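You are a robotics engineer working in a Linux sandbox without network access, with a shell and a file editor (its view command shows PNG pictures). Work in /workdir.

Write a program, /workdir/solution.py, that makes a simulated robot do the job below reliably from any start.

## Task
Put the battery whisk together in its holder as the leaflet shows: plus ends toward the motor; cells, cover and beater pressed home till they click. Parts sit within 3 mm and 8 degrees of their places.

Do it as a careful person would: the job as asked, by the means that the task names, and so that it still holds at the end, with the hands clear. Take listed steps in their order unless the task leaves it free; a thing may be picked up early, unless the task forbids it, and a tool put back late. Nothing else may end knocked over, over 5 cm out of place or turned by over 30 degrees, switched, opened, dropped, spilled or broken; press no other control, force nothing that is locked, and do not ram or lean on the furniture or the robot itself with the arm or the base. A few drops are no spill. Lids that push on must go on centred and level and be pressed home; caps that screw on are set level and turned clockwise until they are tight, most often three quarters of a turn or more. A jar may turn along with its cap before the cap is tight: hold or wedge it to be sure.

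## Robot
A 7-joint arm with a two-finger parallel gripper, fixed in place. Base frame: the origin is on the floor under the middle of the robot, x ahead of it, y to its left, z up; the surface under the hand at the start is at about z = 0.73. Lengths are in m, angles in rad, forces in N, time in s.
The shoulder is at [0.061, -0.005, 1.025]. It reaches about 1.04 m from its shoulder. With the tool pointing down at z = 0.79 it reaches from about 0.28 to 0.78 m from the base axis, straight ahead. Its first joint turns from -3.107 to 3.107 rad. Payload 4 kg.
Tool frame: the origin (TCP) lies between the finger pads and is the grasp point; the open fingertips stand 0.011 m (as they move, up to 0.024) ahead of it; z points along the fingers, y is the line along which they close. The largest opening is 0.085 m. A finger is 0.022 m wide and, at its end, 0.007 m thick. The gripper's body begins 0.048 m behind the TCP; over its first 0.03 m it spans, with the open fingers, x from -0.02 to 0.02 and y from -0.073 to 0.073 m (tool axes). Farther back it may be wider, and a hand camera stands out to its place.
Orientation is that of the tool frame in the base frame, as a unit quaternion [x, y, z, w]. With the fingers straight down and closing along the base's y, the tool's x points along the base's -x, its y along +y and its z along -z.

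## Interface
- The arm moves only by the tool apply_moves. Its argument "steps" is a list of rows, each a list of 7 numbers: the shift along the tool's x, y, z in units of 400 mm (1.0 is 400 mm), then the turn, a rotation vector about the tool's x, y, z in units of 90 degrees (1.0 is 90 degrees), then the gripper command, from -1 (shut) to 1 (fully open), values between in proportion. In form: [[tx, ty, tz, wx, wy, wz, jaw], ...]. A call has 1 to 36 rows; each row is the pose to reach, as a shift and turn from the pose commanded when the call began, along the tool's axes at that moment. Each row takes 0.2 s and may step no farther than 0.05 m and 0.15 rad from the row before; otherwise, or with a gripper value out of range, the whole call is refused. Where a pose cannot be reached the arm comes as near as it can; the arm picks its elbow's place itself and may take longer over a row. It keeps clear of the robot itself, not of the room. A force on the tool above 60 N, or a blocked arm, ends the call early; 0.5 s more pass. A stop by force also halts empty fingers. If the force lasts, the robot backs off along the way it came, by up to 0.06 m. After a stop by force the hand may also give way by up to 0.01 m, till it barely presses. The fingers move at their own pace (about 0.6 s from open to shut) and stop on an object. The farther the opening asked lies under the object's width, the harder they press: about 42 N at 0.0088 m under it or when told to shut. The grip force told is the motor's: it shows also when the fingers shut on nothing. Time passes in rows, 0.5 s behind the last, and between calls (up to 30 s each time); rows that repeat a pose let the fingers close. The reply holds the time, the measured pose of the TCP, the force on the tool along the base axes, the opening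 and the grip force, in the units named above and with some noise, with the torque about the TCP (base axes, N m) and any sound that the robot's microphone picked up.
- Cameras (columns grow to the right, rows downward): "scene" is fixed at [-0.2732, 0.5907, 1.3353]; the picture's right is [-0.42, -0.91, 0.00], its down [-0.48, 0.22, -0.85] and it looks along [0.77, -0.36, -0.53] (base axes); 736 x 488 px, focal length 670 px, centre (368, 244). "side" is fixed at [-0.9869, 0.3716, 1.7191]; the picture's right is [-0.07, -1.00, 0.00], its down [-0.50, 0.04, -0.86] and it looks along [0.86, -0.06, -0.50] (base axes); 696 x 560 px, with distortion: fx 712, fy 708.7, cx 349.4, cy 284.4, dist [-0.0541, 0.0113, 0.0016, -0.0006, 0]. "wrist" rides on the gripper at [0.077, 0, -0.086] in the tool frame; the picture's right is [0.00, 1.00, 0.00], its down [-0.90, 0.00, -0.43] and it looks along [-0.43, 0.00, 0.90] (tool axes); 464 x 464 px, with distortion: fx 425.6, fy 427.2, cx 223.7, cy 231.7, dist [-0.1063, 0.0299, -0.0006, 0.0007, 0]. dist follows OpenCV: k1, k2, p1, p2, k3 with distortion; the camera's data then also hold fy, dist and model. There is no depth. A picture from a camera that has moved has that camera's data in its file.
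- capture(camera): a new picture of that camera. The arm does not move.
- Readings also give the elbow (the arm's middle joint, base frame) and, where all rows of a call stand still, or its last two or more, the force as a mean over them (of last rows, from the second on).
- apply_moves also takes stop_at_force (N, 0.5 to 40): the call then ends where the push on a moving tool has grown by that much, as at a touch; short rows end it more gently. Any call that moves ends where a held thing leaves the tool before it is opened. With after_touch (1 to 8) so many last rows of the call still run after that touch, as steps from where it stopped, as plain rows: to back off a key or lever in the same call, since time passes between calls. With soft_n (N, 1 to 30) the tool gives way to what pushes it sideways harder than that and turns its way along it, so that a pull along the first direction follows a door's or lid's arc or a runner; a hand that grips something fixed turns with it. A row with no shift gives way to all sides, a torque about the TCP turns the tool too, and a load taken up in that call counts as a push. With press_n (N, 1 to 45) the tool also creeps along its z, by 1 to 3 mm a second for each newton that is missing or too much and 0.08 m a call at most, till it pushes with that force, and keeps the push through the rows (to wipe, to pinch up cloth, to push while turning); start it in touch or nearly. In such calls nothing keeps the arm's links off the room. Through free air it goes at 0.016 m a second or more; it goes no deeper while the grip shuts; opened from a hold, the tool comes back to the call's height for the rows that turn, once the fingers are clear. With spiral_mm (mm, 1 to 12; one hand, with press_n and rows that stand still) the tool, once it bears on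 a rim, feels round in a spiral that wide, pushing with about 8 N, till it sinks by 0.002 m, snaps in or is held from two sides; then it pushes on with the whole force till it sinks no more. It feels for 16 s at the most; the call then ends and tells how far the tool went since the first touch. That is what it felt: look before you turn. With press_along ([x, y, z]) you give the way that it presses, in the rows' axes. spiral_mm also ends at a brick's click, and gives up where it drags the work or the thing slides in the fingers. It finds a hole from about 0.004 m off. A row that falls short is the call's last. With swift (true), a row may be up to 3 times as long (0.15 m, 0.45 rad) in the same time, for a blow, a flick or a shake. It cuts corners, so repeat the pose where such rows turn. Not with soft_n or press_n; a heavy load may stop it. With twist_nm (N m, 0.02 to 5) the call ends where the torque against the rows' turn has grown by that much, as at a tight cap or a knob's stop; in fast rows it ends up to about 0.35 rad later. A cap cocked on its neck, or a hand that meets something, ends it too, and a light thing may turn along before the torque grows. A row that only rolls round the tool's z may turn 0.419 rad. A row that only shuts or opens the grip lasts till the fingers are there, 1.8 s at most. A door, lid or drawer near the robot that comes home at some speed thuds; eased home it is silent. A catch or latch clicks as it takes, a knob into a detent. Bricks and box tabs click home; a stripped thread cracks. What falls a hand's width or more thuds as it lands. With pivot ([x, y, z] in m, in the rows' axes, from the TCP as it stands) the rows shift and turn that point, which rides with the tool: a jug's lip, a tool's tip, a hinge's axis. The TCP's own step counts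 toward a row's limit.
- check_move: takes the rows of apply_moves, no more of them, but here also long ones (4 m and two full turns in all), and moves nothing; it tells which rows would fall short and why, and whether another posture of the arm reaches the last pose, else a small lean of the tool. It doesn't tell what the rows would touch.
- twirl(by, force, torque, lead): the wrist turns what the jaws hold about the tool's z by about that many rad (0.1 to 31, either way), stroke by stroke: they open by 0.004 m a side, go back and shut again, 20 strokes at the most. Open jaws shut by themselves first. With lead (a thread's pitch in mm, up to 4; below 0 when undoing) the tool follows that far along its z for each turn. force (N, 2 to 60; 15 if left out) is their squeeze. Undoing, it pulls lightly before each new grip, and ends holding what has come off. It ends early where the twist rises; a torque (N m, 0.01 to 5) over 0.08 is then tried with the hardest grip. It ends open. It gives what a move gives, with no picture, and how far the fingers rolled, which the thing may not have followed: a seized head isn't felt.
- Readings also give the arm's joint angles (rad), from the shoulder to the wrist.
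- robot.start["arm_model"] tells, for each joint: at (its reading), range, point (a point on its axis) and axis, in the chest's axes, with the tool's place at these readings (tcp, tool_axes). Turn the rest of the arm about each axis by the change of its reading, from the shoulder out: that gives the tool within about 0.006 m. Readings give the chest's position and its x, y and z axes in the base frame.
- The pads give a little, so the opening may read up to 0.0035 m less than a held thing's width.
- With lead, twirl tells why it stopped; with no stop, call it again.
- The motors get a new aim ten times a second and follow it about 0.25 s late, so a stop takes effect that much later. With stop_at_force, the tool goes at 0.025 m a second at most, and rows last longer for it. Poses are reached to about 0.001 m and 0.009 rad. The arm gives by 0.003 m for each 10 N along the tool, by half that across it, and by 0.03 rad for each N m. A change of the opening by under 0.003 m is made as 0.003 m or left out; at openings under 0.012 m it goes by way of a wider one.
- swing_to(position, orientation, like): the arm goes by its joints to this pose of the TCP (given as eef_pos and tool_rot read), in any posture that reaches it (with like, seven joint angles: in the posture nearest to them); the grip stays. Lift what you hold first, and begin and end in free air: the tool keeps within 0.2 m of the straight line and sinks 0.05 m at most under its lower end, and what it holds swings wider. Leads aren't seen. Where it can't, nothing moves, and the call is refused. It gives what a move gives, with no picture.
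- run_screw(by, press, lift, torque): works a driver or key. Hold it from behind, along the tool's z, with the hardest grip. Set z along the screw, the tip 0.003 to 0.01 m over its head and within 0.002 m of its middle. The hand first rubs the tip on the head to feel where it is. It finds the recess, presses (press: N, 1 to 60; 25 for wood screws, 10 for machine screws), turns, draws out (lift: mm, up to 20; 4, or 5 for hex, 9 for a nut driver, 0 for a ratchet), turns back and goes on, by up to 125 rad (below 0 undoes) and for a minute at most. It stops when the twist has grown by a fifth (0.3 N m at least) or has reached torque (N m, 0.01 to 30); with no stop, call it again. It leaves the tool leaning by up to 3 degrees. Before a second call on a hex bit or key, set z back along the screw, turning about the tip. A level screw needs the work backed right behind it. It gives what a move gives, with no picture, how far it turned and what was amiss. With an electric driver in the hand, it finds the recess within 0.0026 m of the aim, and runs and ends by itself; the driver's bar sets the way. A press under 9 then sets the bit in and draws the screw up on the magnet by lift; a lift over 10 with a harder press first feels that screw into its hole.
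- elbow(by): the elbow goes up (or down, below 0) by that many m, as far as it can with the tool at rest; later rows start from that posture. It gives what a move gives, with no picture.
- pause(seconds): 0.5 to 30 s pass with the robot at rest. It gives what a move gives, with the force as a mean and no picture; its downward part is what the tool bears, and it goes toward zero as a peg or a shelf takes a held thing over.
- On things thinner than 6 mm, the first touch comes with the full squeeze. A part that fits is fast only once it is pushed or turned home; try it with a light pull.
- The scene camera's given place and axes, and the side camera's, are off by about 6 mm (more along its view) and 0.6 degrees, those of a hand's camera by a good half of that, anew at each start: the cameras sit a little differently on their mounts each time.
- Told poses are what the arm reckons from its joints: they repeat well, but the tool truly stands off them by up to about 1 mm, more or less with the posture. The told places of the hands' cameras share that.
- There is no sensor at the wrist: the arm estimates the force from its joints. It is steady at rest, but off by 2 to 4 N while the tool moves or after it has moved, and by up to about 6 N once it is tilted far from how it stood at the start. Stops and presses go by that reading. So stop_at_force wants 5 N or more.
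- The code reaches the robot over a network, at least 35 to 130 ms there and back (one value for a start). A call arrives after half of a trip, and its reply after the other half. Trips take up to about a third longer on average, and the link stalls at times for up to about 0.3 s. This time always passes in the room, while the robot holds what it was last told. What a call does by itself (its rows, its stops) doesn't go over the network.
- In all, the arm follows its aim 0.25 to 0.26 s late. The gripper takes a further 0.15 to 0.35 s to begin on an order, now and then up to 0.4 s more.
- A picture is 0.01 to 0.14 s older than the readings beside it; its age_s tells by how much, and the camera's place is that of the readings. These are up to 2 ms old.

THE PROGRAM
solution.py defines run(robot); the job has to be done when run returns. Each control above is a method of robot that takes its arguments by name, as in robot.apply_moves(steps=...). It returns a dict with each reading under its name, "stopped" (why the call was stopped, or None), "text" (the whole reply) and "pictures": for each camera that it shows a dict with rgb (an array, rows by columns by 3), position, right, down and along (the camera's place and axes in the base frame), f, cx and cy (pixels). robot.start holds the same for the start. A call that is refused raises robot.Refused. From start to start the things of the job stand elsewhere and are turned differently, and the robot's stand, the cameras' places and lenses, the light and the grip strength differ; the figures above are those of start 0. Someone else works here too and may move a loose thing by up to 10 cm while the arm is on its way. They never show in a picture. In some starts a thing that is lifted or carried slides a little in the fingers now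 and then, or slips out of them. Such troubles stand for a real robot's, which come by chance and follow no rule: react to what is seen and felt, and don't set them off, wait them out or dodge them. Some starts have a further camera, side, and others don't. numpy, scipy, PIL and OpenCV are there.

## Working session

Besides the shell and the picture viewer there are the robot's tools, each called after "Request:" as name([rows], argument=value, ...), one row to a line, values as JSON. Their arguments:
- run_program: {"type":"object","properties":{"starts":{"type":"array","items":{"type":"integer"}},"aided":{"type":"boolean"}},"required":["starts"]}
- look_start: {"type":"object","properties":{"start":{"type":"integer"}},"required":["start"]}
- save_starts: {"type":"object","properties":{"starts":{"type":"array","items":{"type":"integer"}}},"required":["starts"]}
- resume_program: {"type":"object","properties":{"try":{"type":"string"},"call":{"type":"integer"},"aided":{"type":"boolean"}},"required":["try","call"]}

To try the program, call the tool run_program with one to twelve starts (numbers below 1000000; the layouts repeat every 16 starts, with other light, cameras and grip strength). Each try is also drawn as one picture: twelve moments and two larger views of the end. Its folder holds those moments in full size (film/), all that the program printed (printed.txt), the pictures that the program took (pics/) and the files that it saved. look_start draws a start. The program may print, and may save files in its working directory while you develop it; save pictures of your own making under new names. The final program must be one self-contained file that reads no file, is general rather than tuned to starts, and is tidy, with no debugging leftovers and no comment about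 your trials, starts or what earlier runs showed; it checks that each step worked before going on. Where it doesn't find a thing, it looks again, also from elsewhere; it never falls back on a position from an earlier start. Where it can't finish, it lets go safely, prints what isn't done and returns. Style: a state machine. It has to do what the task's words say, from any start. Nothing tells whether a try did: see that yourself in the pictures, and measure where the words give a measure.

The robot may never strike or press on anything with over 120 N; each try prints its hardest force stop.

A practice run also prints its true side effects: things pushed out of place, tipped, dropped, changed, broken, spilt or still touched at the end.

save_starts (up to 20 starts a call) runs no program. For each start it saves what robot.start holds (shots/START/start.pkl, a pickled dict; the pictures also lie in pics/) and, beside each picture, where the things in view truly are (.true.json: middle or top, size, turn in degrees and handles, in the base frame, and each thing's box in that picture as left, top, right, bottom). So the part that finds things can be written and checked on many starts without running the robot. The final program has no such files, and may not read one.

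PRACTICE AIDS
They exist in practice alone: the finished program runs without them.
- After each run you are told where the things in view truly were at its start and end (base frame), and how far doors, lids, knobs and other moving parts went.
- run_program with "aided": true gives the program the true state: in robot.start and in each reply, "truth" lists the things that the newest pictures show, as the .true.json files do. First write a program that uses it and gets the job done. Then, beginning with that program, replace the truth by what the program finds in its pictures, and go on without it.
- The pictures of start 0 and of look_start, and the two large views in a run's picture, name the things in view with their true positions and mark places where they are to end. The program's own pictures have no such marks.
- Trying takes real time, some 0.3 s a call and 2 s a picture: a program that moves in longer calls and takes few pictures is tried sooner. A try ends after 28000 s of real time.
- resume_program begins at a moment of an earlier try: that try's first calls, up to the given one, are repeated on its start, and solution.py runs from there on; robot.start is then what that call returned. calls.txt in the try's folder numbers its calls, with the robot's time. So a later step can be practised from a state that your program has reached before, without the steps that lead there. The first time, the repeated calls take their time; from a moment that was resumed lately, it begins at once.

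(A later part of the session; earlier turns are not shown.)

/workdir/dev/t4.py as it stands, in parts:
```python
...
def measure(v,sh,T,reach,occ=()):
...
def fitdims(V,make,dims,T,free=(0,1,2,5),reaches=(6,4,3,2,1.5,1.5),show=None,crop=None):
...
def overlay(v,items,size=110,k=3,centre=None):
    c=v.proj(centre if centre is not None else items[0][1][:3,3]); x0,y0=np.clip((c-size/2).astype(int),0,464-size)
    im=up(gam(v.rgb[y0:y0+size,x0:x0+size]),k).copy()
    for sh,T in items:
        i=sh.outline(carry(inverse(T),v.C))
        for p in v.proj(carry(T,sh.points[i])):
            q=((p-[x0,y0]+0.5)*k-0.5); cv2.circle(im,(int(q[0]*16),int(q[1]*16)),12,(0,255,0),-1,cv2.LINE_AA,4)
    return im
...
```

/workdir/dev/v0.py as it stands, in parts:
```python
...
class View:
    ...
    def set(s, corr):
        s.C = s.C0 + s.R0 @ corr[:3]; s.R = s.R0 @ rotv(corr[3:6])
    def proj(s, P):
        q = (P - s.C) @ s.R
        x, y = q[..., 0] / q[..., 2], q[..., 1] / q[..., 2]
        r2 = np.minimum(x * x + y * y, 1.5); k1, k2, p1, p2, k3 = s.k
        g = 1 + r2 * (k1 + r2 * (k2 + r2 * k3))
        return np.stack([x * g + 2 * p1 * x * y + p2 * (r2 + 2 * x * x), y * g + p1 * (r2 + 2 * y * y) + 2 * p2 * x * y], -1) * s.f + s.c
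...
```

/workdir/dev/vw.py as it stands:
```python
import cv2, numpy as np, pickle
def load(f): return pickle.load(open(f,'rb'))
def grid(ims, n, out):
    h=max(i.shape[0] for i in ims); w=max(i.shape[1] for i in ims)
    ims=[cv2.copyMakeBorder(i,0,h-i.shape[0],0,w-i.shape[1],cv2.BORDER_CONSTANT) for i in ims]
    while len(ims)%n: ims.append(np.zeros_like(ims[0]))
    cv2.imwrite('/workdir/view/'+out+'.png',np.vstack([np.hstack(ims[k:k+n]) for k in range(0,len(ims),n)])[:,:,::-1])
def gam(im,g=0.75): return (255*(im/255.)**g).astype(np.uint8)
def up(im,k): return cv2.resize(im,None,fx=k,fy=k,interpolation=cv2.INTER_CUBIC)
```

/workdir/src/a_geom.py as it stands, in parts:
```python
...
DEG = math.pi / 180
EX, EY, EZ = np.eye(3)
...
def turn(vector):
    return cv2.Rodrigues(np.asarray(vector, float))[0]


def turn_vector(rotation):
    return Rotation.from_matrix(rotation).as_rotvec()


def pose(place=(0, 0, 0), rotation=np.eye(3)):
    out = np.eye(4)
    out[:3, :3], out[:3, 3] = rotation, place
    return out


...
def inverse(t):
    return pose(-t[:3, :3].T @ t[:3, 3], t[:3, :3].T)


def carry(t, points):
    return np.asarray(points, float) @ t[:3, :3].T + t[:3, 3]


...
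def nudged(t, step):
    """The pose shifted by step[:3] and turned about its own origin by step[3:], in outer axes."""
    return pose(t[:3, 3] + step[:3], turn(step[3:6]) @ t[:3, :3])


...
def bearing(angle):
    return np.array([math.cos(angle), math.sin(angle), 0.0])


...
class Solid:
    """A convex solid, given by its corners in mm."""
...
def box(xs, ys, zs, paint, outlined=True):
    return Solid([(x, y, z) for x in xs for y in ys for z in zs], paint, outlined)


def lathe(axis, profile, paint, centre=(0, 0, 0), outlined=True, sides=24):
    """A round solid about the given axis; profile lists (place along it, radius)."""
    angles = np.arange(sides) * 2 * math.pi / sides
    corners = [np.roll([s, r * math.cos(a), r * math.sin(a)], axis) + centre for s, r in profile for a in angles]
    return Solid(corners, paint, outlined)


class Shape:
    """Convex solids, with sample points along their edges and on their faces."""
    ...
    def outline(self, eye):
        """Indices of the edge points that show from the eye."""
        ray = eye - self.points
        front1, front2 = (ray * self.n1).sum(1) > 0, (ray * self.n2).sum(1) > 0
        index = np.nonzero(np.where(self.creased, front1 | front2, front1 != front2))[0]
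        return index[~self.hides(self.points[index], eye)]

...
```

Request:
run_program(starts=[7], aided=true)

```text
start 7: the program ran to its end; ended at 226 s after 133 calls; force stops 0; side effects: none; picture: runs/006_start7/film.png
truly, at the start (base frame, m): spring contact middle [0.564, 0.168, 0.738], turned 170.0 degrees; switch block middle [0.573, 0.352, 0.742], turned 68.0 degrees; motor middle [0.542, 0.258, 0.738], turned 172.0 degrees; cell middle [0.489, 0.311, 0.737], turned -21.0 degrees; cell middle [0.479, 0.159, 0.737], turned 119.0 degrees; whisk cover middle [0.46, 0.552, 0.738], turned -50.0 degrees; beater middle [0.627, 0.403, 0.752], turned -141.0 degrees; cell board middle [0.361, 0.361, 0.737], turned -45.0 degrees; whisk shell middle [0.439, 0.445, 0.759], turned -45.0 degrees; notched rest middle [0.612, 0.415, 0.741], turned -38.0 degrees; leaflet middle [0.63, 0.6, 0.863], turned -45.0 degrees; hopper cover middle [0.707, 0.057, 0.741], turned 135.0 degrees; mill hopper middle [0.799, 0.148, 0.751], turned 135.0 degrees
truly, at the end (base frame, m): spring contact middle [0.564, 0.168, 0.738], turned 170.0 degrees; switch block middle [0.573, 0.352, 0.742], turned 68.0 degrees; motor middle [0.574, 0.206, 0.738], turned 160.0 degrees; cell middle [0.489, 0.311, 0.737], turned -21.0 degrees; cell middle [0.479, 0.159, 0.737], turned 119.0 degrees; whisk cover middle [0.46, 0.552, 0.738], turned -50.0 degrees; beater middle [0.627, 0.403, 0.752], turned -141.0 degrees; whisk shell middle [0.439, 0.445, 0.759], turned -45.0 degrees; cell board middle [0.361, 0.361, 0.737], turned -45.0 degrees; notched rest middle [0.612, 0.415, 0.741], turned -38.0 degrees; leaflet middle [0.63, 0.6, 0.863], turned -45.0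 degrees; lolly stick middle [0.106, 0.742, 0.789], turned -45.0 degrees; lolly stick middle [0.064, 0.7, 0.789], turned -45.0 degrees
0.3]
spring contact -10 [0.5727 0.1556 0.785 ] [0.377, 0.967, 0.499, 1.353, -0.749, 1.227, -0.607]
spring contact 80 [0.5764 0.1767 0.785 ] [0.504, 1.091, 0.332, 0.99, -0.19, 1.433, 0.37]
spring contact 170 [0.5553 0.1804 0.785 ] [0.637, 0.812, 0.14, 1.625, 0.382, 0.724, 1.347]
spring contact 260 [0.5516 0.1593 0.785 ] [0.745, 0.799, 0.763, 1.979, -1.396, 0.649, -1.548]
motor -10 [0.5507 0.2456 0.785 ] [0.538, 0.958, 0.492, 1.374, -0.791, 1.178, -0.742]
motor 80 [0.5544 0.2667 0.785 ] [0.63, 1.14, 0.33, 0.869, -0.237, 1.517, 0.23]
motor 170 [0.5333 0.2704 0.785 ] [0.794, 0.871, 0.143, 1.482, 0.318, 0.853, 1.264]
motor 260 [0.5296 0.2493 0.785 ] [0.991, 0.834, 0.82, 1.946, -1.391, 0.63, -1.787]
beater -10 [0.6081 0.4122 0.7916] [0.641, 1.222, 0.532, 0.698, -0.852, 1.435, -1.19]
beater 215 [0.5845 0.4272 0.7916] [0.904, 0.988, 0.194, 1.178, 0.18, 0.799, 2.04]
beater 170 [0.5908 0.4369 0.7916] [0.913, 1.25, 0.311, 0.578, 0.051, 1.401, 1.372]
beater 260 [0.5871 0.4159 0.7916] [0.562, 0.911, -0.216, 1.389, 0.387, 0.529, 2.784]
switch block -10 [0.5817 0.3396 0.785 ] [0.637, 1.086, 0.541, 1.079, -0.853, 1.295, -0.948]
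OOR ['out of reach, approached as far as the arm can: row 15 (row 15: joint 4, 6 at its end (1 is at the shoulder); short by 0.002 m and 0.122 rad)']
OOR ['out of reach, approached as far as the arm can: row 2 (row 2: joint 4, 6 at its end (1 is at the shoulder); short by 0.029 m and 0.052 rad)']
switch block 80 [0.5854 0.3607 0.785 ] [0.625, 1.442, 1.546, 0.026, -1.552, 2.018, -0.04]
OOR ['out of reach, approached as far as the arm can: row 1 (row 1: joint 4, 6 at its end (1 is at the shoulder); short by 0.012 m and 0.017 rad)']
switch block 170 [0.5643 0.3644 0.785 ] [1.271, 1.456, 1.566, 1.089, -1.143, 1.477, 1.988]
switch block 260 [0.5606 0.3433 0.785 ] [0.501, 0.808, -0.159, 1.651, 0.332, 0.354, 2.864]
whisk shell -10 [0.47   0.4007 0.8299] [0.888, 0.885, 0.565, 1.386, -0.857, 1.176, -1.023]
OOR ['out of reach, approached as far as the arm can: row 14 (row 14: joint 6 at its end (1 is at the shoulder); short by 0.005 m and 0.087 rad)']
OOR ['out of reach, approached as far as the arm can: row 2 (row 2: joint 3, 4, 6 at its end (1 is at the shoulder); short by 0.017 m and 0.07 rad)']
whisk shell 80 [0.4833 0.476  0.8299] [0.822, 1.395, 1.358, 0.021, -1.443, 2.047, -0.29]
whisk shell 170 [0.408  0.4893 0.8299] [1.545, 1.34, 1.47, 1.0, -0.976, 1.59, 1.639]
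whisk shell 260 [0.3947 0.414  0.8299] [1.141, 0.614, 0.265, 1.887, -0.106, 0.326, 2.897]
```

```bash
cd /workdir/runs/006_start7; head -39 printed.txt; /workdir/py -c "
from vw import *
grid([up(gam(load(f'{n}_{k}.pkl')['pic']['rgb'][200:330,160:290]),3) for n in ('contact','beater','block') for k in range(4)]+[cv2.resize(gam(load(f'{n}_{k}.pkl')['pic']['rgb']),(390,390)) for n in ('shell',) for k in range(4)],4,'parts')
"
```

```text
0.085 0.0852 0.0
0.06 0.0604 0.0
0.04 0.0404 0.0
0.028 0.0283 0.0
0.02 0.0204 0.0
0.014 0.0144 0.0
0.0 0.0 24.2
touch 0.758 [0.6599, 0.2398, 0.7582] [-0.6, -2.9, 2.1] [0.37, -0.1, 0.25]
touch 0.7574 [0.6599, 0.2398, 0.7571] [-0.5, -2.8, 1.6] [0.35, -0.03, 0.18]
touch 0.7568 [0.6599, 0.2398, 0.7572] [-0.4, -2.9, 1.7] [0.36, -0.03, 0.17]
touch 0.7562 [0.6598, 0.2398, 0.7561] [-1.4, -2.5, 1.6] [0.32, -0.23, 0.1]
touch 0.7556 [0.6599, 0.2396, 0.755] [-1.3, -2.3, 1.4] [0.35, -0.17, 0.06]
touch 0.755 [0.6599, 0.2397, 0.7551] [-1.5, -2.2, 1.3] [0.34, -0.21, 0.05]
touch 0.7544 [0.66, 0.2397, 0.7545] [-1.3, -2.1, 2.3] [0.43, -0.25, 0.06]
touch 0.7538 [0.66, 0.2398, 0.7546] [-1.6, -2.4, 3.8] [0.45, -0.25, 0.05]
touch 0.7532 [0.66, 0.2398, 0.7546] [-1.4, -2.3, 4.0] [0.45, -0.22, 0.05]
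touch 0.7526 [0.6601, 0.2398, 0.7546] [-2.4, -2.5, 5.3] [0.42, -0.26, 0.07]
touch 0.752 [0.6601, 0.2398, 0.7546] [-2.2, -2.7, 5.5] [0.45, -0.2, 0.08]
touch 0.7514 [0.6601, 0.2398, 0.7546] [-2.8, -2.9, 6.9] [0.43, -0.17, 0.08]
touch 0.7508 [0.6601, 0.2398, 0.7546] [-3.5, -3.3, 8.6] [0.44, -0.18, 0.06]
touch 0.7502 [0.6601, 0.2398, 0.7546] [-3.7, -3.2, 8.4] [0.45, -0.23, 0.05]
small moves
[0.6602 0.24   0.82  ] [0.6602, 0.2401, 0.8201] [-2.9, -1.3, -0.1]
[0.6604 0.24   0.82  ] [0.6602, 0.2401, 0.8202] [-2.8, -1.4, 0.0]
[0.6606 0.24   0.82  ] [0.6602, 0.2401, 0.8202] [-2.8, -1.4, -0.3]
[0.6608 0.24   0.82  ] [0.6602, 0.2401, 0.8202] [-2.7, -1.5, 0.0]
[0.661 0.24  0.82 ] [0.6612, 0.2403, 0.82] [-2.4, -1.2, -0.3]
[0.6612 0.24   0.82  ] [0.6612, 0.2403, 0.8201] [-2.5, -1.0, -0.5]
[0.6614 0.24   0.82  ] [0.6612, 0.2403, 0.8201] [-2.4, -1.1, -0.2]
[0.6616 0.24   0.82  ] [0.6612, 0.2403, 0.8201] [-2.2, -1.1, -0.4]
[0.6614 0.24   0.82  ] [0.6612, 0.2403, 0.8201] [-2.2, -1.2, -0.5]
[0.6612 0.24   0.82  ] [0.6612, 0.2403, 0.8201] [-2.1, -0.8, -0.3]
[0.661 0.24  0.82 ] [0.6612, 0.2403, 0.8201] [-2.2, -0.9, -0.5]
[0.6608 0.24   0.82  ] [0.6612, 0.2403, 0.8201] [-2.4, -1.1, -0.4]
[0.6606 0.24   0.82  ] [0.6602, 0.2401, 0.8202] [-2.0, -0.3, -0.3]
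[0.6604 0.24   0.82  ] [0.6601, 0.2401, 0.82] [-1.9, -0.5, -0.3]
[0.6602 0.24   0.82  ] [0.6601, 0.2401, 0.8201] [-2.0, -0.4, -0.4]
[0.66 0.24 0.82] [0.6602, 0.24, 0.8201] [-1.8, -0.4, -0.3]
spring contact -10 [0.5727 0.1556 0.785 ] [0.377, 0.967, 0.499, 1.353, -0.749, 1.227, -0.607]
```

View /workdir/view/parts.png

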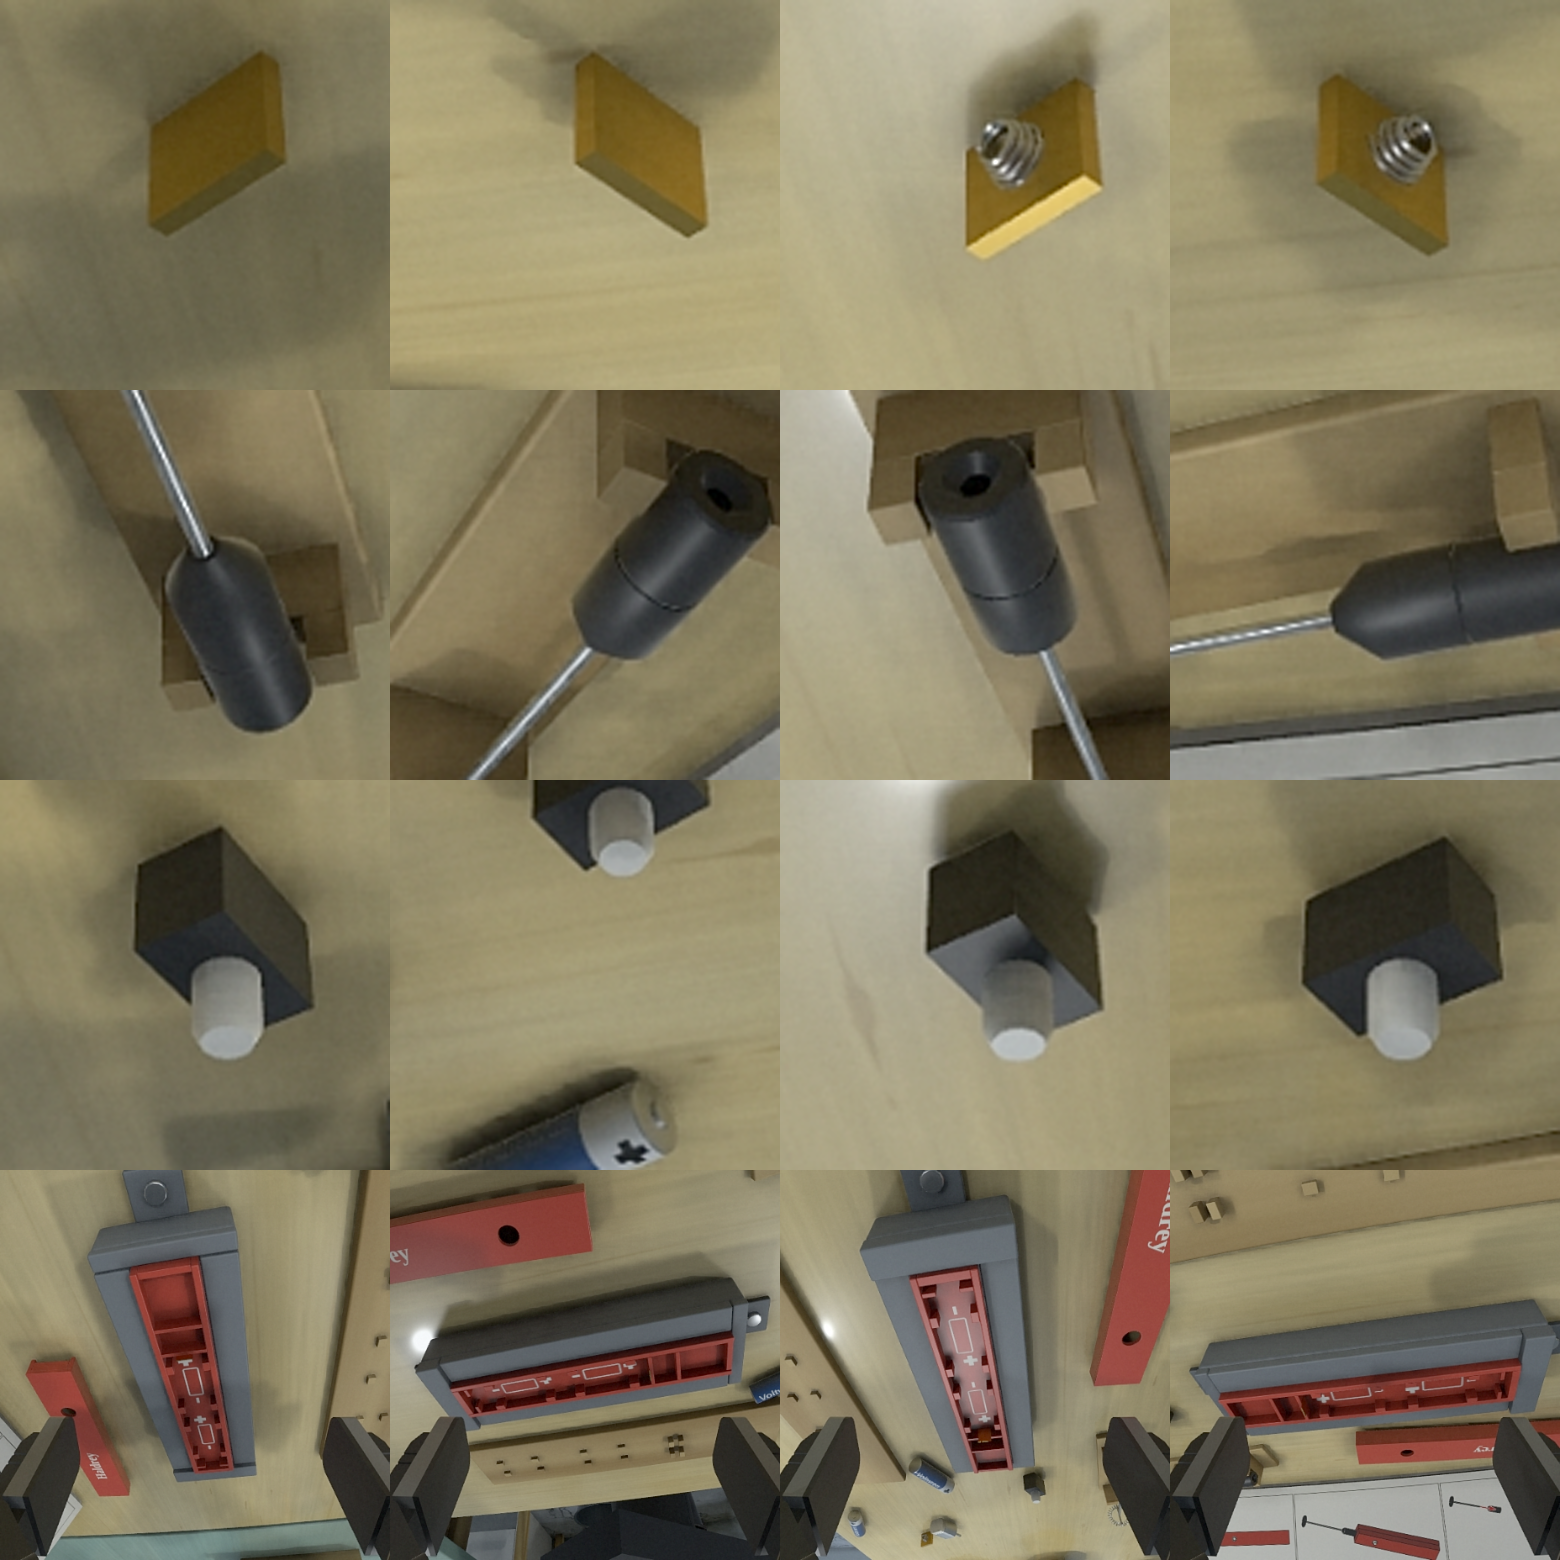

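```bash
cd /workdir; cat > dev/t5.py <<'E'
from t4 import *
D='/workdir/runs/006_start7/'; x=np.load('/workdir/dev/corr7.npy')
MOUNT=pose([0.077,0,-0.086],np.array([[0,1,0],[-0.9028,0,-0.4301],[-0.4301,0,0.9028]]).T)
def tip(g): return 11+math.sqrt(57.49**2-(g/2-5.7)**2)-44.1
def fingers(g,t=6.5,w=11,L=37.5,e=0):
    return Shape([box((-w,w),(s*(g/2+e),s*(g/2+t)),(tip(g)-L,tip(g)),'black') for s in (-1,1)],0.001)
if __name__=='__main__':
    ims=[]
    c=x[:6].copy(); c[:3]+=MOUNT[:3,:3].T@np.array([0,0,-0.0049])
    print(c*1000)
    for g in (85,40,14,0):
        d=load(D+f'fing_{g}.pkl'); v=View(d['pic']); v.R0=MOUNT[:3,:3]; v.C0=MOUNT[:3,3]; v.set(c)
        for s in (-1,1):
            ims.append(overlay(v,[(fingers(d['gap']*1000),np.eye(4))],190,2,np.array([0,s*(d['gap']/2+0.003),0.003])))
    grid(ims,4,'o')
E
./py dev/t5.py
```

```text
[-5.26  1.76  1.69 -1.84  3.95 -0.38]
```

View /workdir/view/o.png

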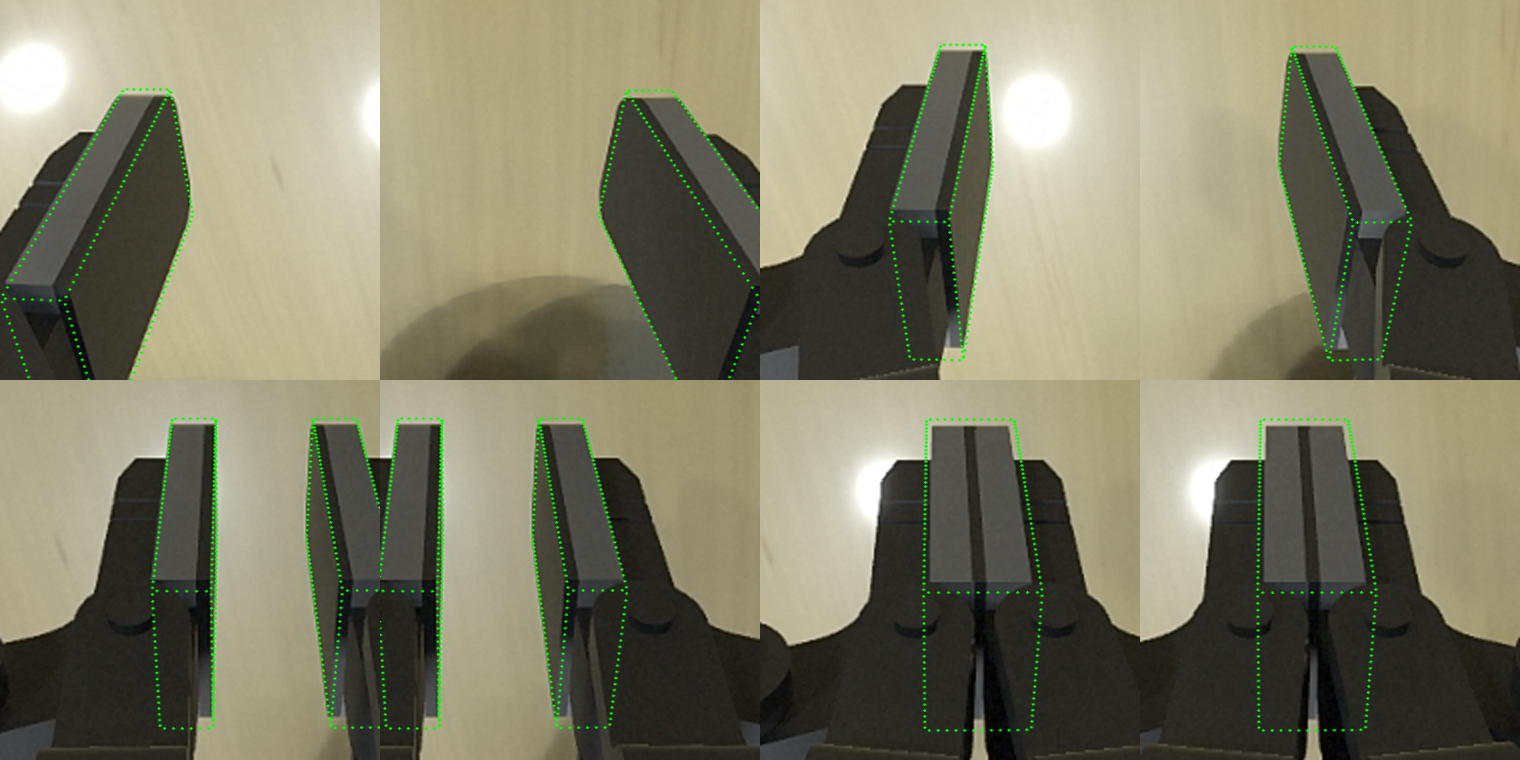

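```bash
cd /workdir; cat > dev/t6.py <<'E'
from t4 import *
from t5 import tip, MOUNT
def holder_solids():
    S=[]
    for s in (-1,1):
        S+=[box((-81.2,81.2),(s*10.9,s*13.9),(-3,6.5),'red'),box((-73.55,-71.5),(s*5,s*10.9),(0,6.5),'red')]
        S+=[box((u-2.8,u+2.8),(s*7.45,s*10.9),(0,6.5),'red') for u in (-57.8,-25.3,-6.9,25.6)]
        S+=[box((-81.7,81.7),(s*14.3,s*29.8),(-25,1.7),'grey')]
    S+=[box(us,(-10.9,10.9),(0,h),'red') for us,h in (((-81.2,-77.2),6.5),((35.2,37.3),6.5),((50.15,52.25),6.5),((78.2,81.2),5.5))]
    S+=[box((-81.2,81.2),(-10.9,10.9),(-3,0),'red'),box((-96,-81.7),(-29.8,29.8),(-25,4.5),'grey'),box((81.7,89.4),(-29.8,29.8),(-25,0.5),'grey')]
    for u in (-42.6,8.3):
        S+=[box((u-10,u+10),(s*3.35,s*4.3),(0,0.1),'white') for s in (-1,1)]+[box((u+s*10.15,u+s*11.15),(-3,3),(0,0.1),'white') for s in (-1,1)]
        S+=[box((u-17.95,u-13.25),(-0.85,0.85),(0,0.1),'white'),box((u+13,u+20.4),(0.2,3),(0,0.1),'white'),box((u+15.3,u+18.1),(-2.1,5.3),(0,0.1),'white')]
    return S
def mk(d,mode):
    v=View(d['pic'])
    if mode: v.C0=np.array(d['p'])+v.R0@MOUNT[:3,:3].T@MOUNT[:3,3]
    return v
if __name__=='__main__':
    H=Shape(holder_solids(),0.002); print(len(H.points))
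    x=np.load('/workdir/dev/corr7.npy'); 
    ds=[load(f'/workdir/runs/005_start7/holder_{k}.pkl') for k in range(15)]+[load(f'/workdir/runs/006_start7/shell_{k}.pkl') for k in range(4)]
    for mode in (0,1):
        c=x[:6].copy(); c[:3]+=MOUNT[:3,:3].T@np.array([0,0,-0.0049])
        V=[mk(d,mode) for d in ds]; T=pose([0.439,0.445,0.755],turn(EZ*-45*DEG))
        for reach in (5,3,2,1.5,1.5):
            for v in V: v.set(c)
            M=[measure(v,H,T,reach) for v in V]
            def res(x):
                P=carry(nudged(T,x[:6]*1e-3),H.points)
                for v in V: v.set(c+x[6:]*1e-3)
                return np.concatenate([((v.proj(P[i])-q)*n).sum(1)*np.sqrt(w) for v,(i,q,n,w) in zip(V,M)])
            r=least_squares(res,np.zeros(12),loss='cauchy',f_scale=reach/5); T=nudged(T,r.x[:6]*1e-3); c=c+r.x[6:]*1e-3
        print(mode,T[:3,3]*1000,np.degrees(turn_vector(T[:3,:3])),c*1000,'tool frame',MOUNT[:3,:3]@c[:3]*1000,np.median(np.abs(r.fun)),r.cost)
        E=[]
        for v in V:
            v.set(c); i,q,n,w=measure(v,H,T,1.5)
            f=lambda x:((v.proj(carry(nudged(T,np.array([x[0],x[1],0,0,0,x[2]])*1e-3),H.points[i]))-q)*n).sum(1)*np.sqrt(w)
            E.append(least_squares(f,np.zeros(3),loss='cauchy',f_scale=0.3).x)
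        print(np.array(E).T)
        np.save(f'/workdir/dev/corr7_{mode}.npy',c)
    grid([overlay(V[k],[(H,T)],380,2,T[:3,3]) for k in (5,15,16,17)],2,'o')
E
time ./py dev/t6.py
```

```text
2070
0 [439.29 445.48 755.76] [  0.17  -0.01 -45.01] [-5.23  2.02  1.1  -2.07  3.72 -0.53] tool frame [-2.3  -5.23  0.13] 0.24415121152252184 760.8709435833415
[[ 0.01  0.06 -0.09 -0.09 -0.02 -0.13 -0.04  0.07 -0.01 -0.02 -0.    0.03 -0.12  0.01  0.23 -0.11  0.17 -0.01 -0.02]
 [ 0.12  0.08 -0.18  0.04 -0.12  0.2  -0.12  0.02 -0.1  -0.01  0.1   0.03 -0.08 -0.18 -0.14  0.19  0.04 -0.01  0.17]
 [ 0.08 -0.36  0.06 -0.72 -0.96 -0.13  0.25  0.61  0.53  0.34  0.82  0.01 -0.4  -0.87 -0.95 -0.17 -0.71  0.38 -0.42]]
1 [439.29 444.57 756.38] [  0.12  -0.03 -44.97] [-5.1   2.67  0.69 -0.63  2.74 -1.84] tool frame [-2.71 -5.1  -0.52] 0.24666050007889406 807.9732831524097
[[-0.03 -0.2   0.21 -0.01 -0.04  0.04  0.04  0.14  0.2  -0.26 -0.03  0.06  0.05  0.21  0.21  0.02 -0.03 -0.01 -0.18]
 [ 0.06  0.03 -0.13  0.04  0.12 -0.33  0.06  0.28 -0.24  0.22 -0.03 -0.04  0.14 -0.21 -0.21 -0.01 -0.06 -0.14  0.  ]
 [ 0.16 -0.47  0.01  0.19 -0.03  0.68  0.21  0.62  0.55  0.28  0.69 -0.12  0.1  -0.45 -0.52 -0.31  0.42 -0.08 -0.03]]
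real	0m8.598s
user	0m16.355s
sys	0m0.183s
```

View /workdir/view/o.png

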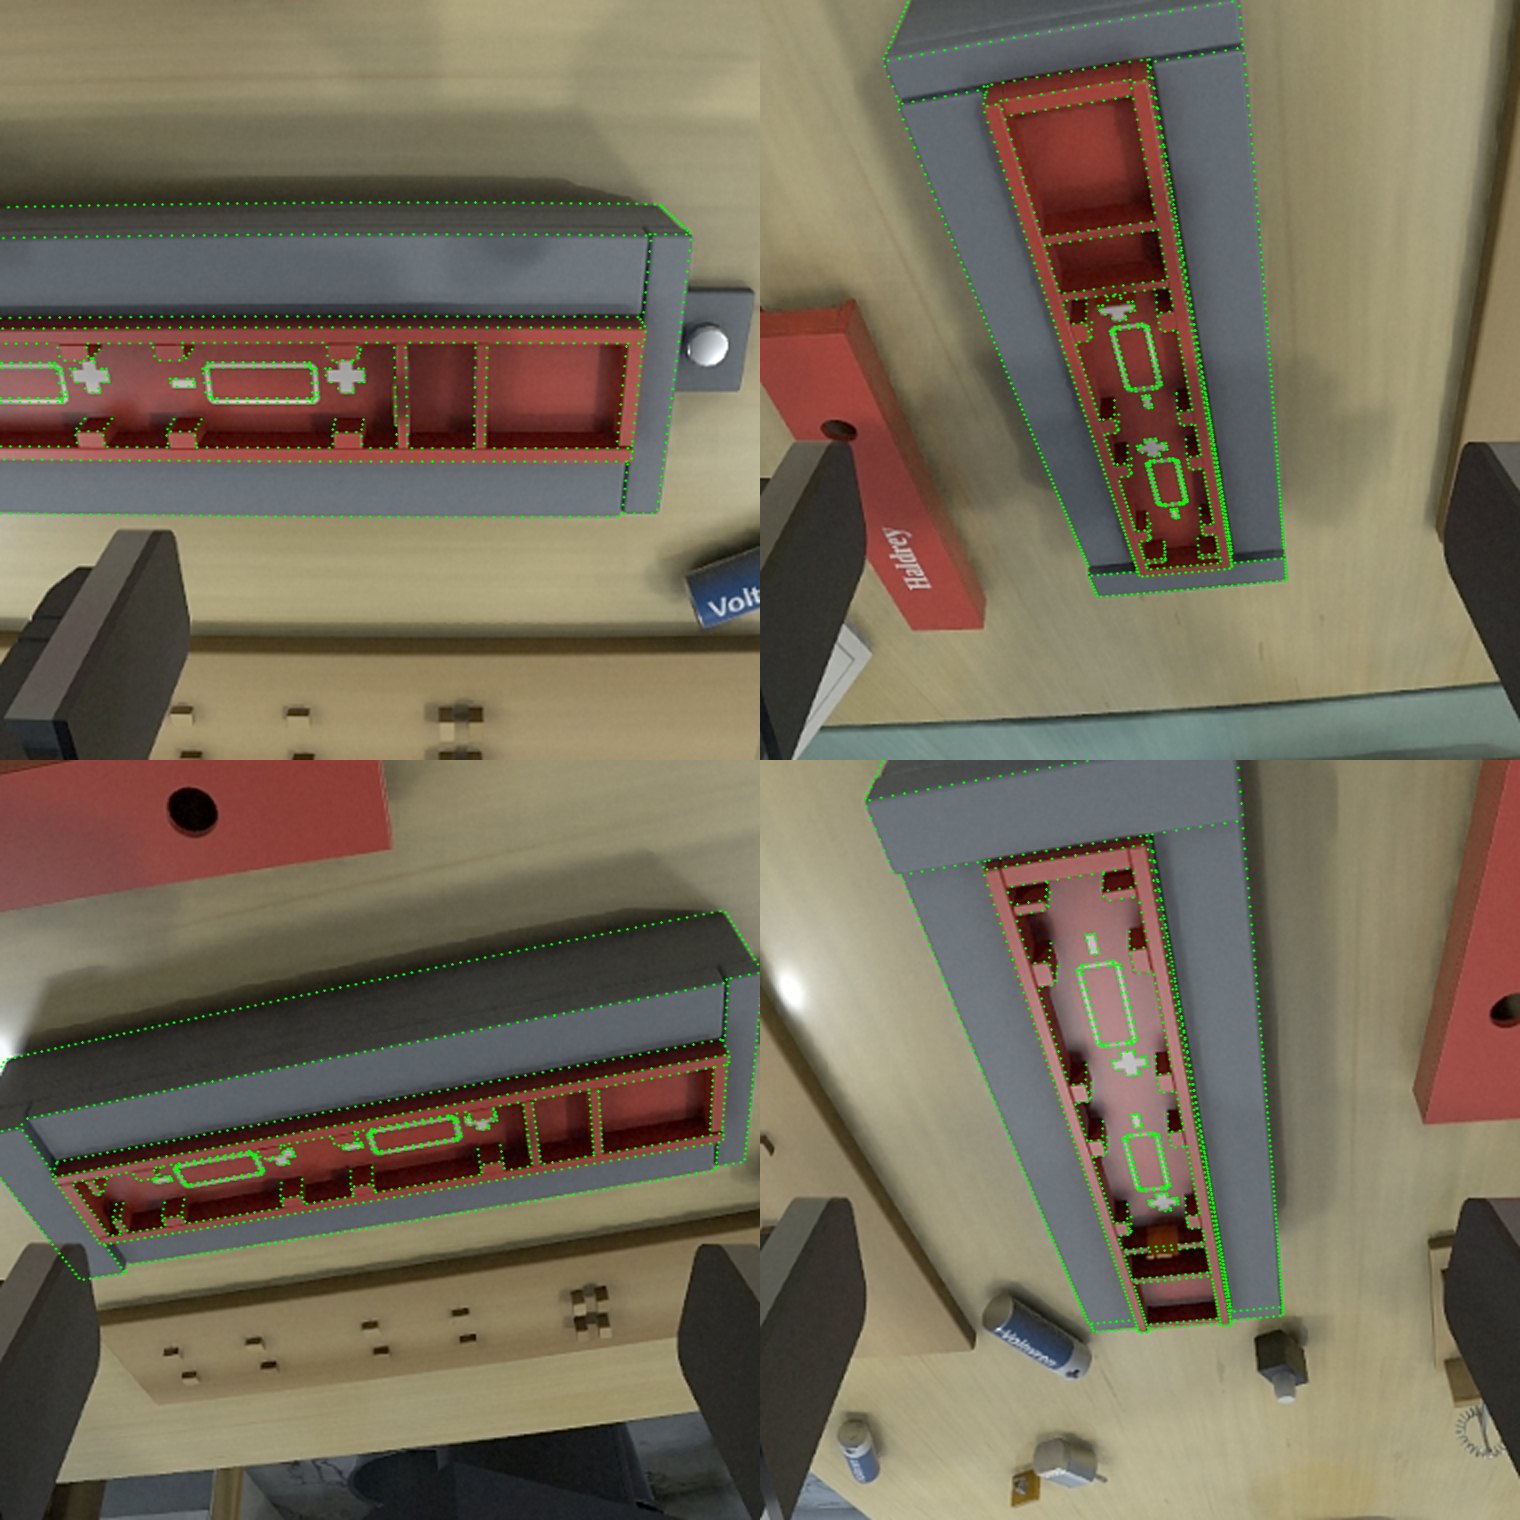

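```bash
cd /workdir; cat > dev/t7.py <<'E'
from t4 import *
from t5 import tip, MOUNT
c=np.load('/workdir/dev/corr7_0.npy'); D='/workdir/runs/006_start7/'; D5='/workdir/runs/005_start7/'
def fingers(g,t=6.5,w=11,L=37.5,e=0,ch=1.5,cz=1.5,hz=1.5):
    z=tip(g); o=[(sx*(w-ch),z) for sx in (-1,1)]+[(sx*w,z-cz) for sx in (-1,1)]+[(sx*w,z-L+hz) for sx in (-1,1)]+[(sx*(w-hz),z-L) for sx in (-1,1)]
    return Shape([Solid([(x,s*(g/2+y),zz) for x,zz in o for y in (e,t)],'black') for s in (-1,1)],0.001)
ims=[]
for g in (85,60,40,28,14):
    d=load(D+f'fing_{g}.pkl'); v=View(d['pic']); v.R0=MOUNT[:3,:3]; v.C0=MOUNT[:3,3]; v.set(c)
    T,sh=fitdims([v],lambda **k:fingers(d['gap']*1000,**k),dict(t=6.4,e=-0.1,L=37.5,ch=1.5,cz=1.5,hz=1.5),np.eye(4),free=(0,1,2),reaches=(3,2,2,1.5,1.5),show=g)
    if g in (85,28):
        for s in (-1,1): ims.append(overlay(v,[(sh,T)],190,2,np.array([0,s*(d['gap']/2+0.003),0.003])))
ZT=0.7307
L=lambda n,ks=range(4):[View(load(D5+f'{n}_{k}.pkl')['pic'],c) for k in range(5)]+[View(load(D+f'{n}_{k}.pkl')['pic'],c) for k in ks]
def contact(w,t,h,sz,sl,r0,r1): return Shape([box((-t/2,t/2),(-w/2,w/2),(0,h),'brass'),lathe(0,[(t/2,r0),(t/2+sl,r1)],'steel',(0,0,sz))],0.001)
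V=L('contact')
T,sh=fitdims(V,contact,dict(w=19,t=3,h=16,sz=7,sl=5,r0=4,r1=2.5),pose([0.5666,0.168,ZT],turn(EZ*170*DEG)),reaches=(4,3,2,2,1.5),show='contact')
ims+=[overlay(V[k],[(sh,T)],95,4) for k in (2,4,7,8)]
def block(w,t,h,r,hb,r2,hc): return Shape([box((-t/2,t/2),(-w/2,w/2),(0,h),'black'),lathe(2,[(h,r),(hc,r),(hb,r2)],'white')],0.001)
V=L('block'); T,sh=fitdims(V,block,dict(w=20,t=12,h=14,r=4,hb=24,r2=3,hc=22),pose([0.5733,0.3526,ZT],turn(EZ*68*DEG)),reaches=(4,3,2,2,1.5),show='block')
def beater(r,a,b,r2,rr,e): return Shape([lathe(0,[(0,r),(a,r),(b,r2)],'black'),lathe(0,[(b,rr),(e,rr)],'steel')],0.001)
V=L('beater'); T,sh=fitdims(V,beater,dict(r=5.5,a=22,b=28,r2=2,rr=1,e=110),pose(np.array([0.627,0.403,0.7527])-0.056*bearing(-38*DEG),turn(EZ*-38*DEG)),free=(0,1,2,3,4,5),reaches=(6,4,3,2,2,1.5),show='beater')
ims+=[overlay(V[k],[(sh,T)],190,2,carry(T,[0.02,0,0])) for k in (2,5,7,8)]
grid(ims,4,'o')
V=[View(load(D+f'motor_{k}.pkl')['pic'],c) for k in range(4)]
grid([overlay(v,[],130,3,np.array([0.574,0.206,0.738])) for v in V]+[overlay(View(load(D+f'contact_{k}.pkl')['pic'],c),[],130,3,np.array([0.574,0.206,0.738])) for k in range(4)],4,'parts')
E
./py dev/t7.py
```

```text
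85 [ 0.05 -0.13  1.1 ] [0. 0. 0.] {'t': 6.81, 'e': 0.17, 'L': 37.57, 'ch': 3.77, 'cz': 2.21, 'hz': 1.17} med 0.08049461176669553
60 [ 0.15 -0.13  1.04] [0. 0. 0.] {'t': 6.59, 'e': -0.01, 'L': 37.5, 'ch': 3.49, 'cz': 2.5, 'hz': -0.0} med 0.08676300923931274
40 [ 0.21 -0.15  0.88] [0. 0. 0.] {'t': 6.56, 'e': -0.03, 'L': 37.39, 'ch': 3.74, 'cz': 2.29, 'hz': -0.01} med 0.06613153739970196
28 [ 0.19 -0.15  0.69] [0. 0. 0.] {'t': 6.62, 'e': 0.02, 'L': 37.2, 'ch': 2.88, 'cz': 3.3, 'hz': -0.0} med 0.07904741743326253
14 [ 0.03 -0.13  0.51] [0. 0. 0.] {'t': 6.6, 'e': -0.03, 'L': 36.85, 'ch': 1.68, 'cz': 4.68, 'hz': -0.09} med 0.08789002216113921
contact [566.6  168.   729.65] [  0.     0.   170.13] {'w': 19.05, 't': 3.21, 'h': 15.71, 'sz': 7.41, 'sl': 4.45, 'r0': 3.72, 'r1': 2.2} med 0.30201058127174396
block [573.34 352.66 731.2 ] [ 0.    0.   68.21] {'w': 20.22, 't': 12.0, 'h': 13.51, 'r': 4.06, 'hb': 22.46, 'r2': 3.07, 'hc': 20.21} med 0.2186572144446856
beater [583.63 438.35 751.57] [  0.89  -0.7  -38.48] {'r': 5.72, 'a': 24.2, 'b': 28.94, 'r2': 1.63, 'rr': 0.36, 'e': 109.27} med 0.28308753612283066
```

View /workdir/view/o.png

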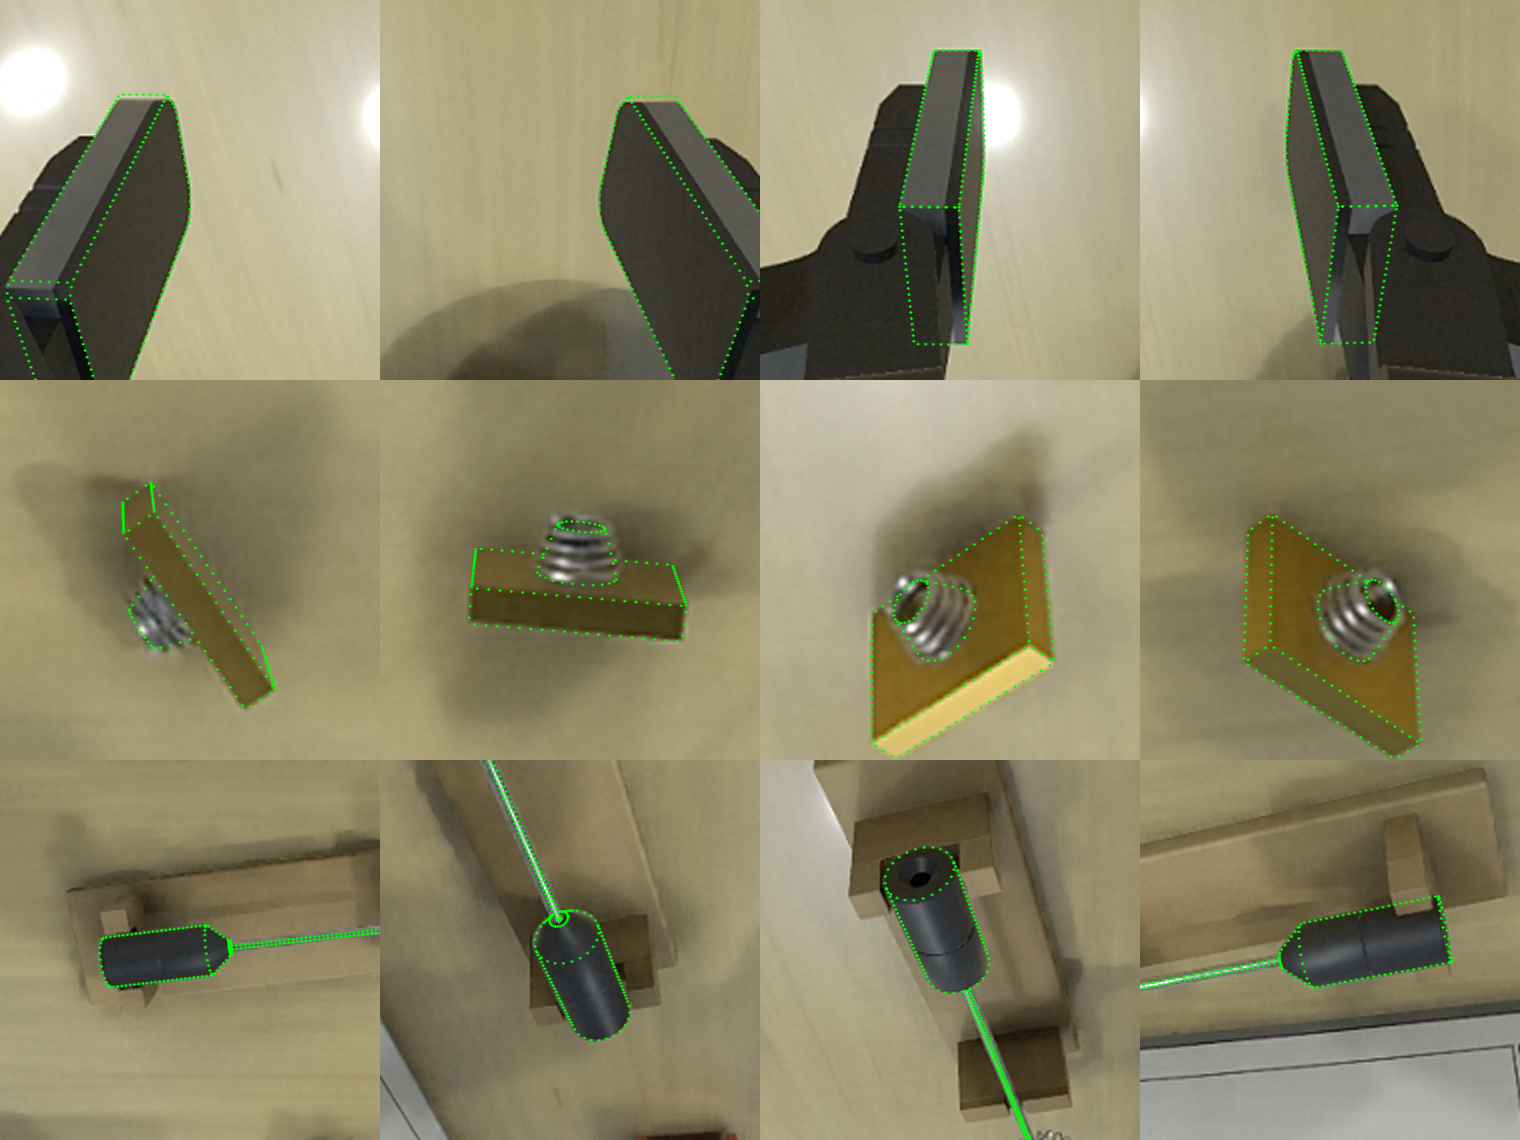

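View /workdir/view/parts.png

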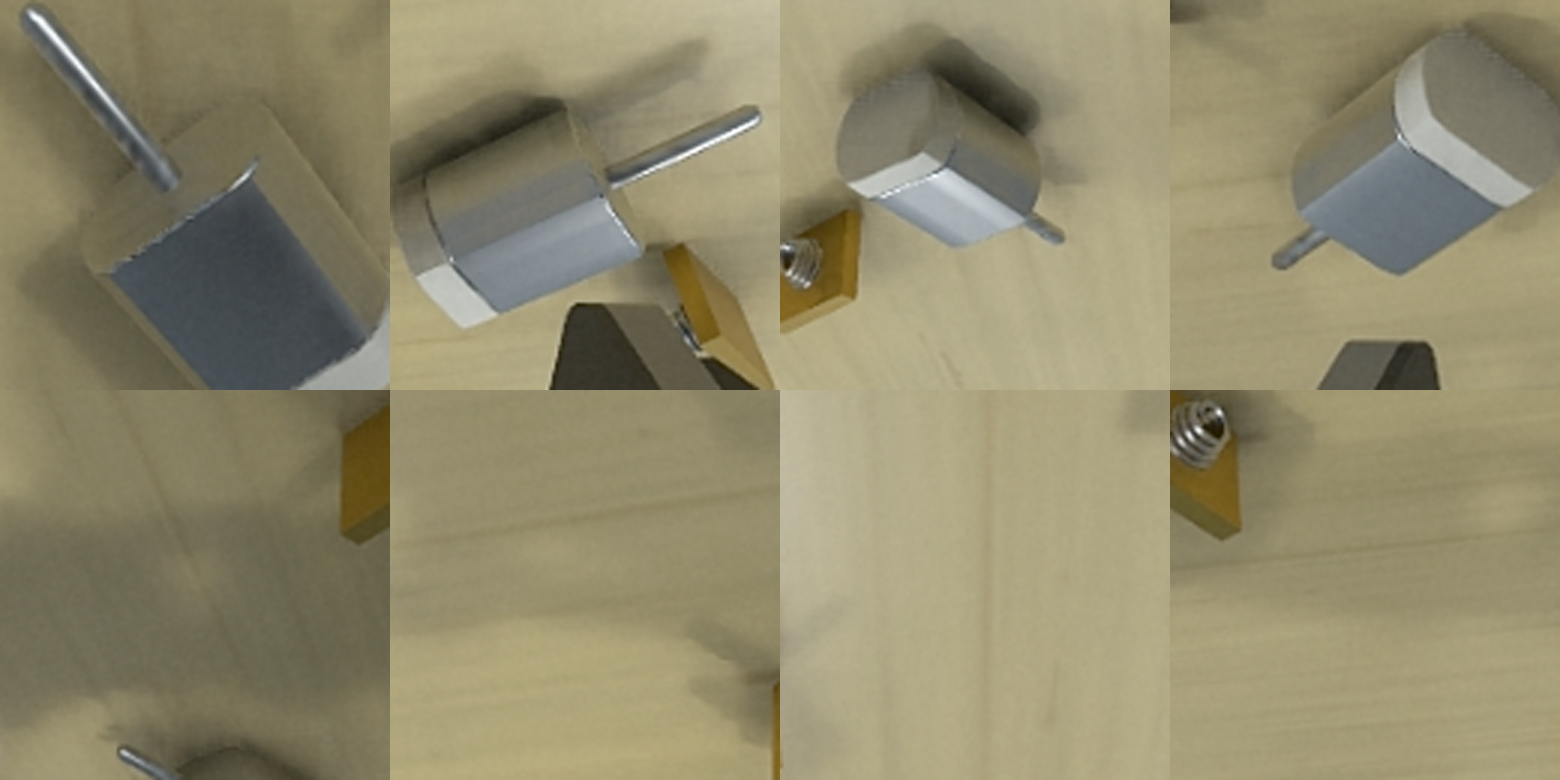

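```bash
cd /workdir; cat > dev/t8.py <<'E'
from t4 import *
from t5 import tip
D='/workdir/runs/005_start7/'
def hand(g):
    z=tip(g); h=g/2; S=[]
    for s in (-1,1):
        S+=[box((-11,11),(s*h,s*(h+6.6)),(z-37.5,z),'a'),
            Solid([(x,s*(h+y),z-d) for x in (-9,9) for y,d in ((6,12),(11,12),(15,20),(20,42),(26,55),(0,55))],'b'),
            Solid([(x,s*y,zz) for x in (-20,20) for y,zz in ((h+3,z-42),(h+24,z-42),(h*0.5+52,z-72),(h*0.3+60,-85),(0,-85))],'c')]
    S+=[lathe(2,[(-75,30),(-85,38),(-140,45),(-310,47)],'w',sides=12)]
    cam=turn(EY*-25.45*DEG)
    S+=[Solid(np.array([(x,y,z) for x in (-14,14) for y in (-14,14) for z in (-26,0)])@cam.T+[77,0,-86],'k')]
    S+=[box((-62,-38),(-19,19),(-135,-90),'m'),box((40,85),(-50,50),(-175,-140),'n')]
    return Shape(S,0.003)
ims=[]
for g in (85,20):
  for k in range(3):
    d=load(D+f'hand_{k}_{g}.pkl'); v=View(d['pic']); T=pose(d['p'],Rotation.from_quat(d['q']).as_matrix()); sh=hand(g)
    v.c=v.c+[0,0]
    c=v.proj(carry(T,[0,0,-0.06])); x0,y0=(c-125).astype(int); kk=2
    im=up(gam(v.rgb[y0:y0+250,x0:x0+250],0.55),kk).copy()
    i=sh.outline(carry(inverse(T),v.C))
    for p in v.proj(carry(T,sh.points[i])):
        q=((p-[x0,y0]+0.5)*kk-0.5); cv2.circle(im,(int(q[0]*16),int(q[1]*16)),12,(0,255,0),-1,cv2.LINE_AA,4)
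    ims.append(im)
grid(ims,3,'o')
E
./py dev/t8.py
```

```text
(no output)
```

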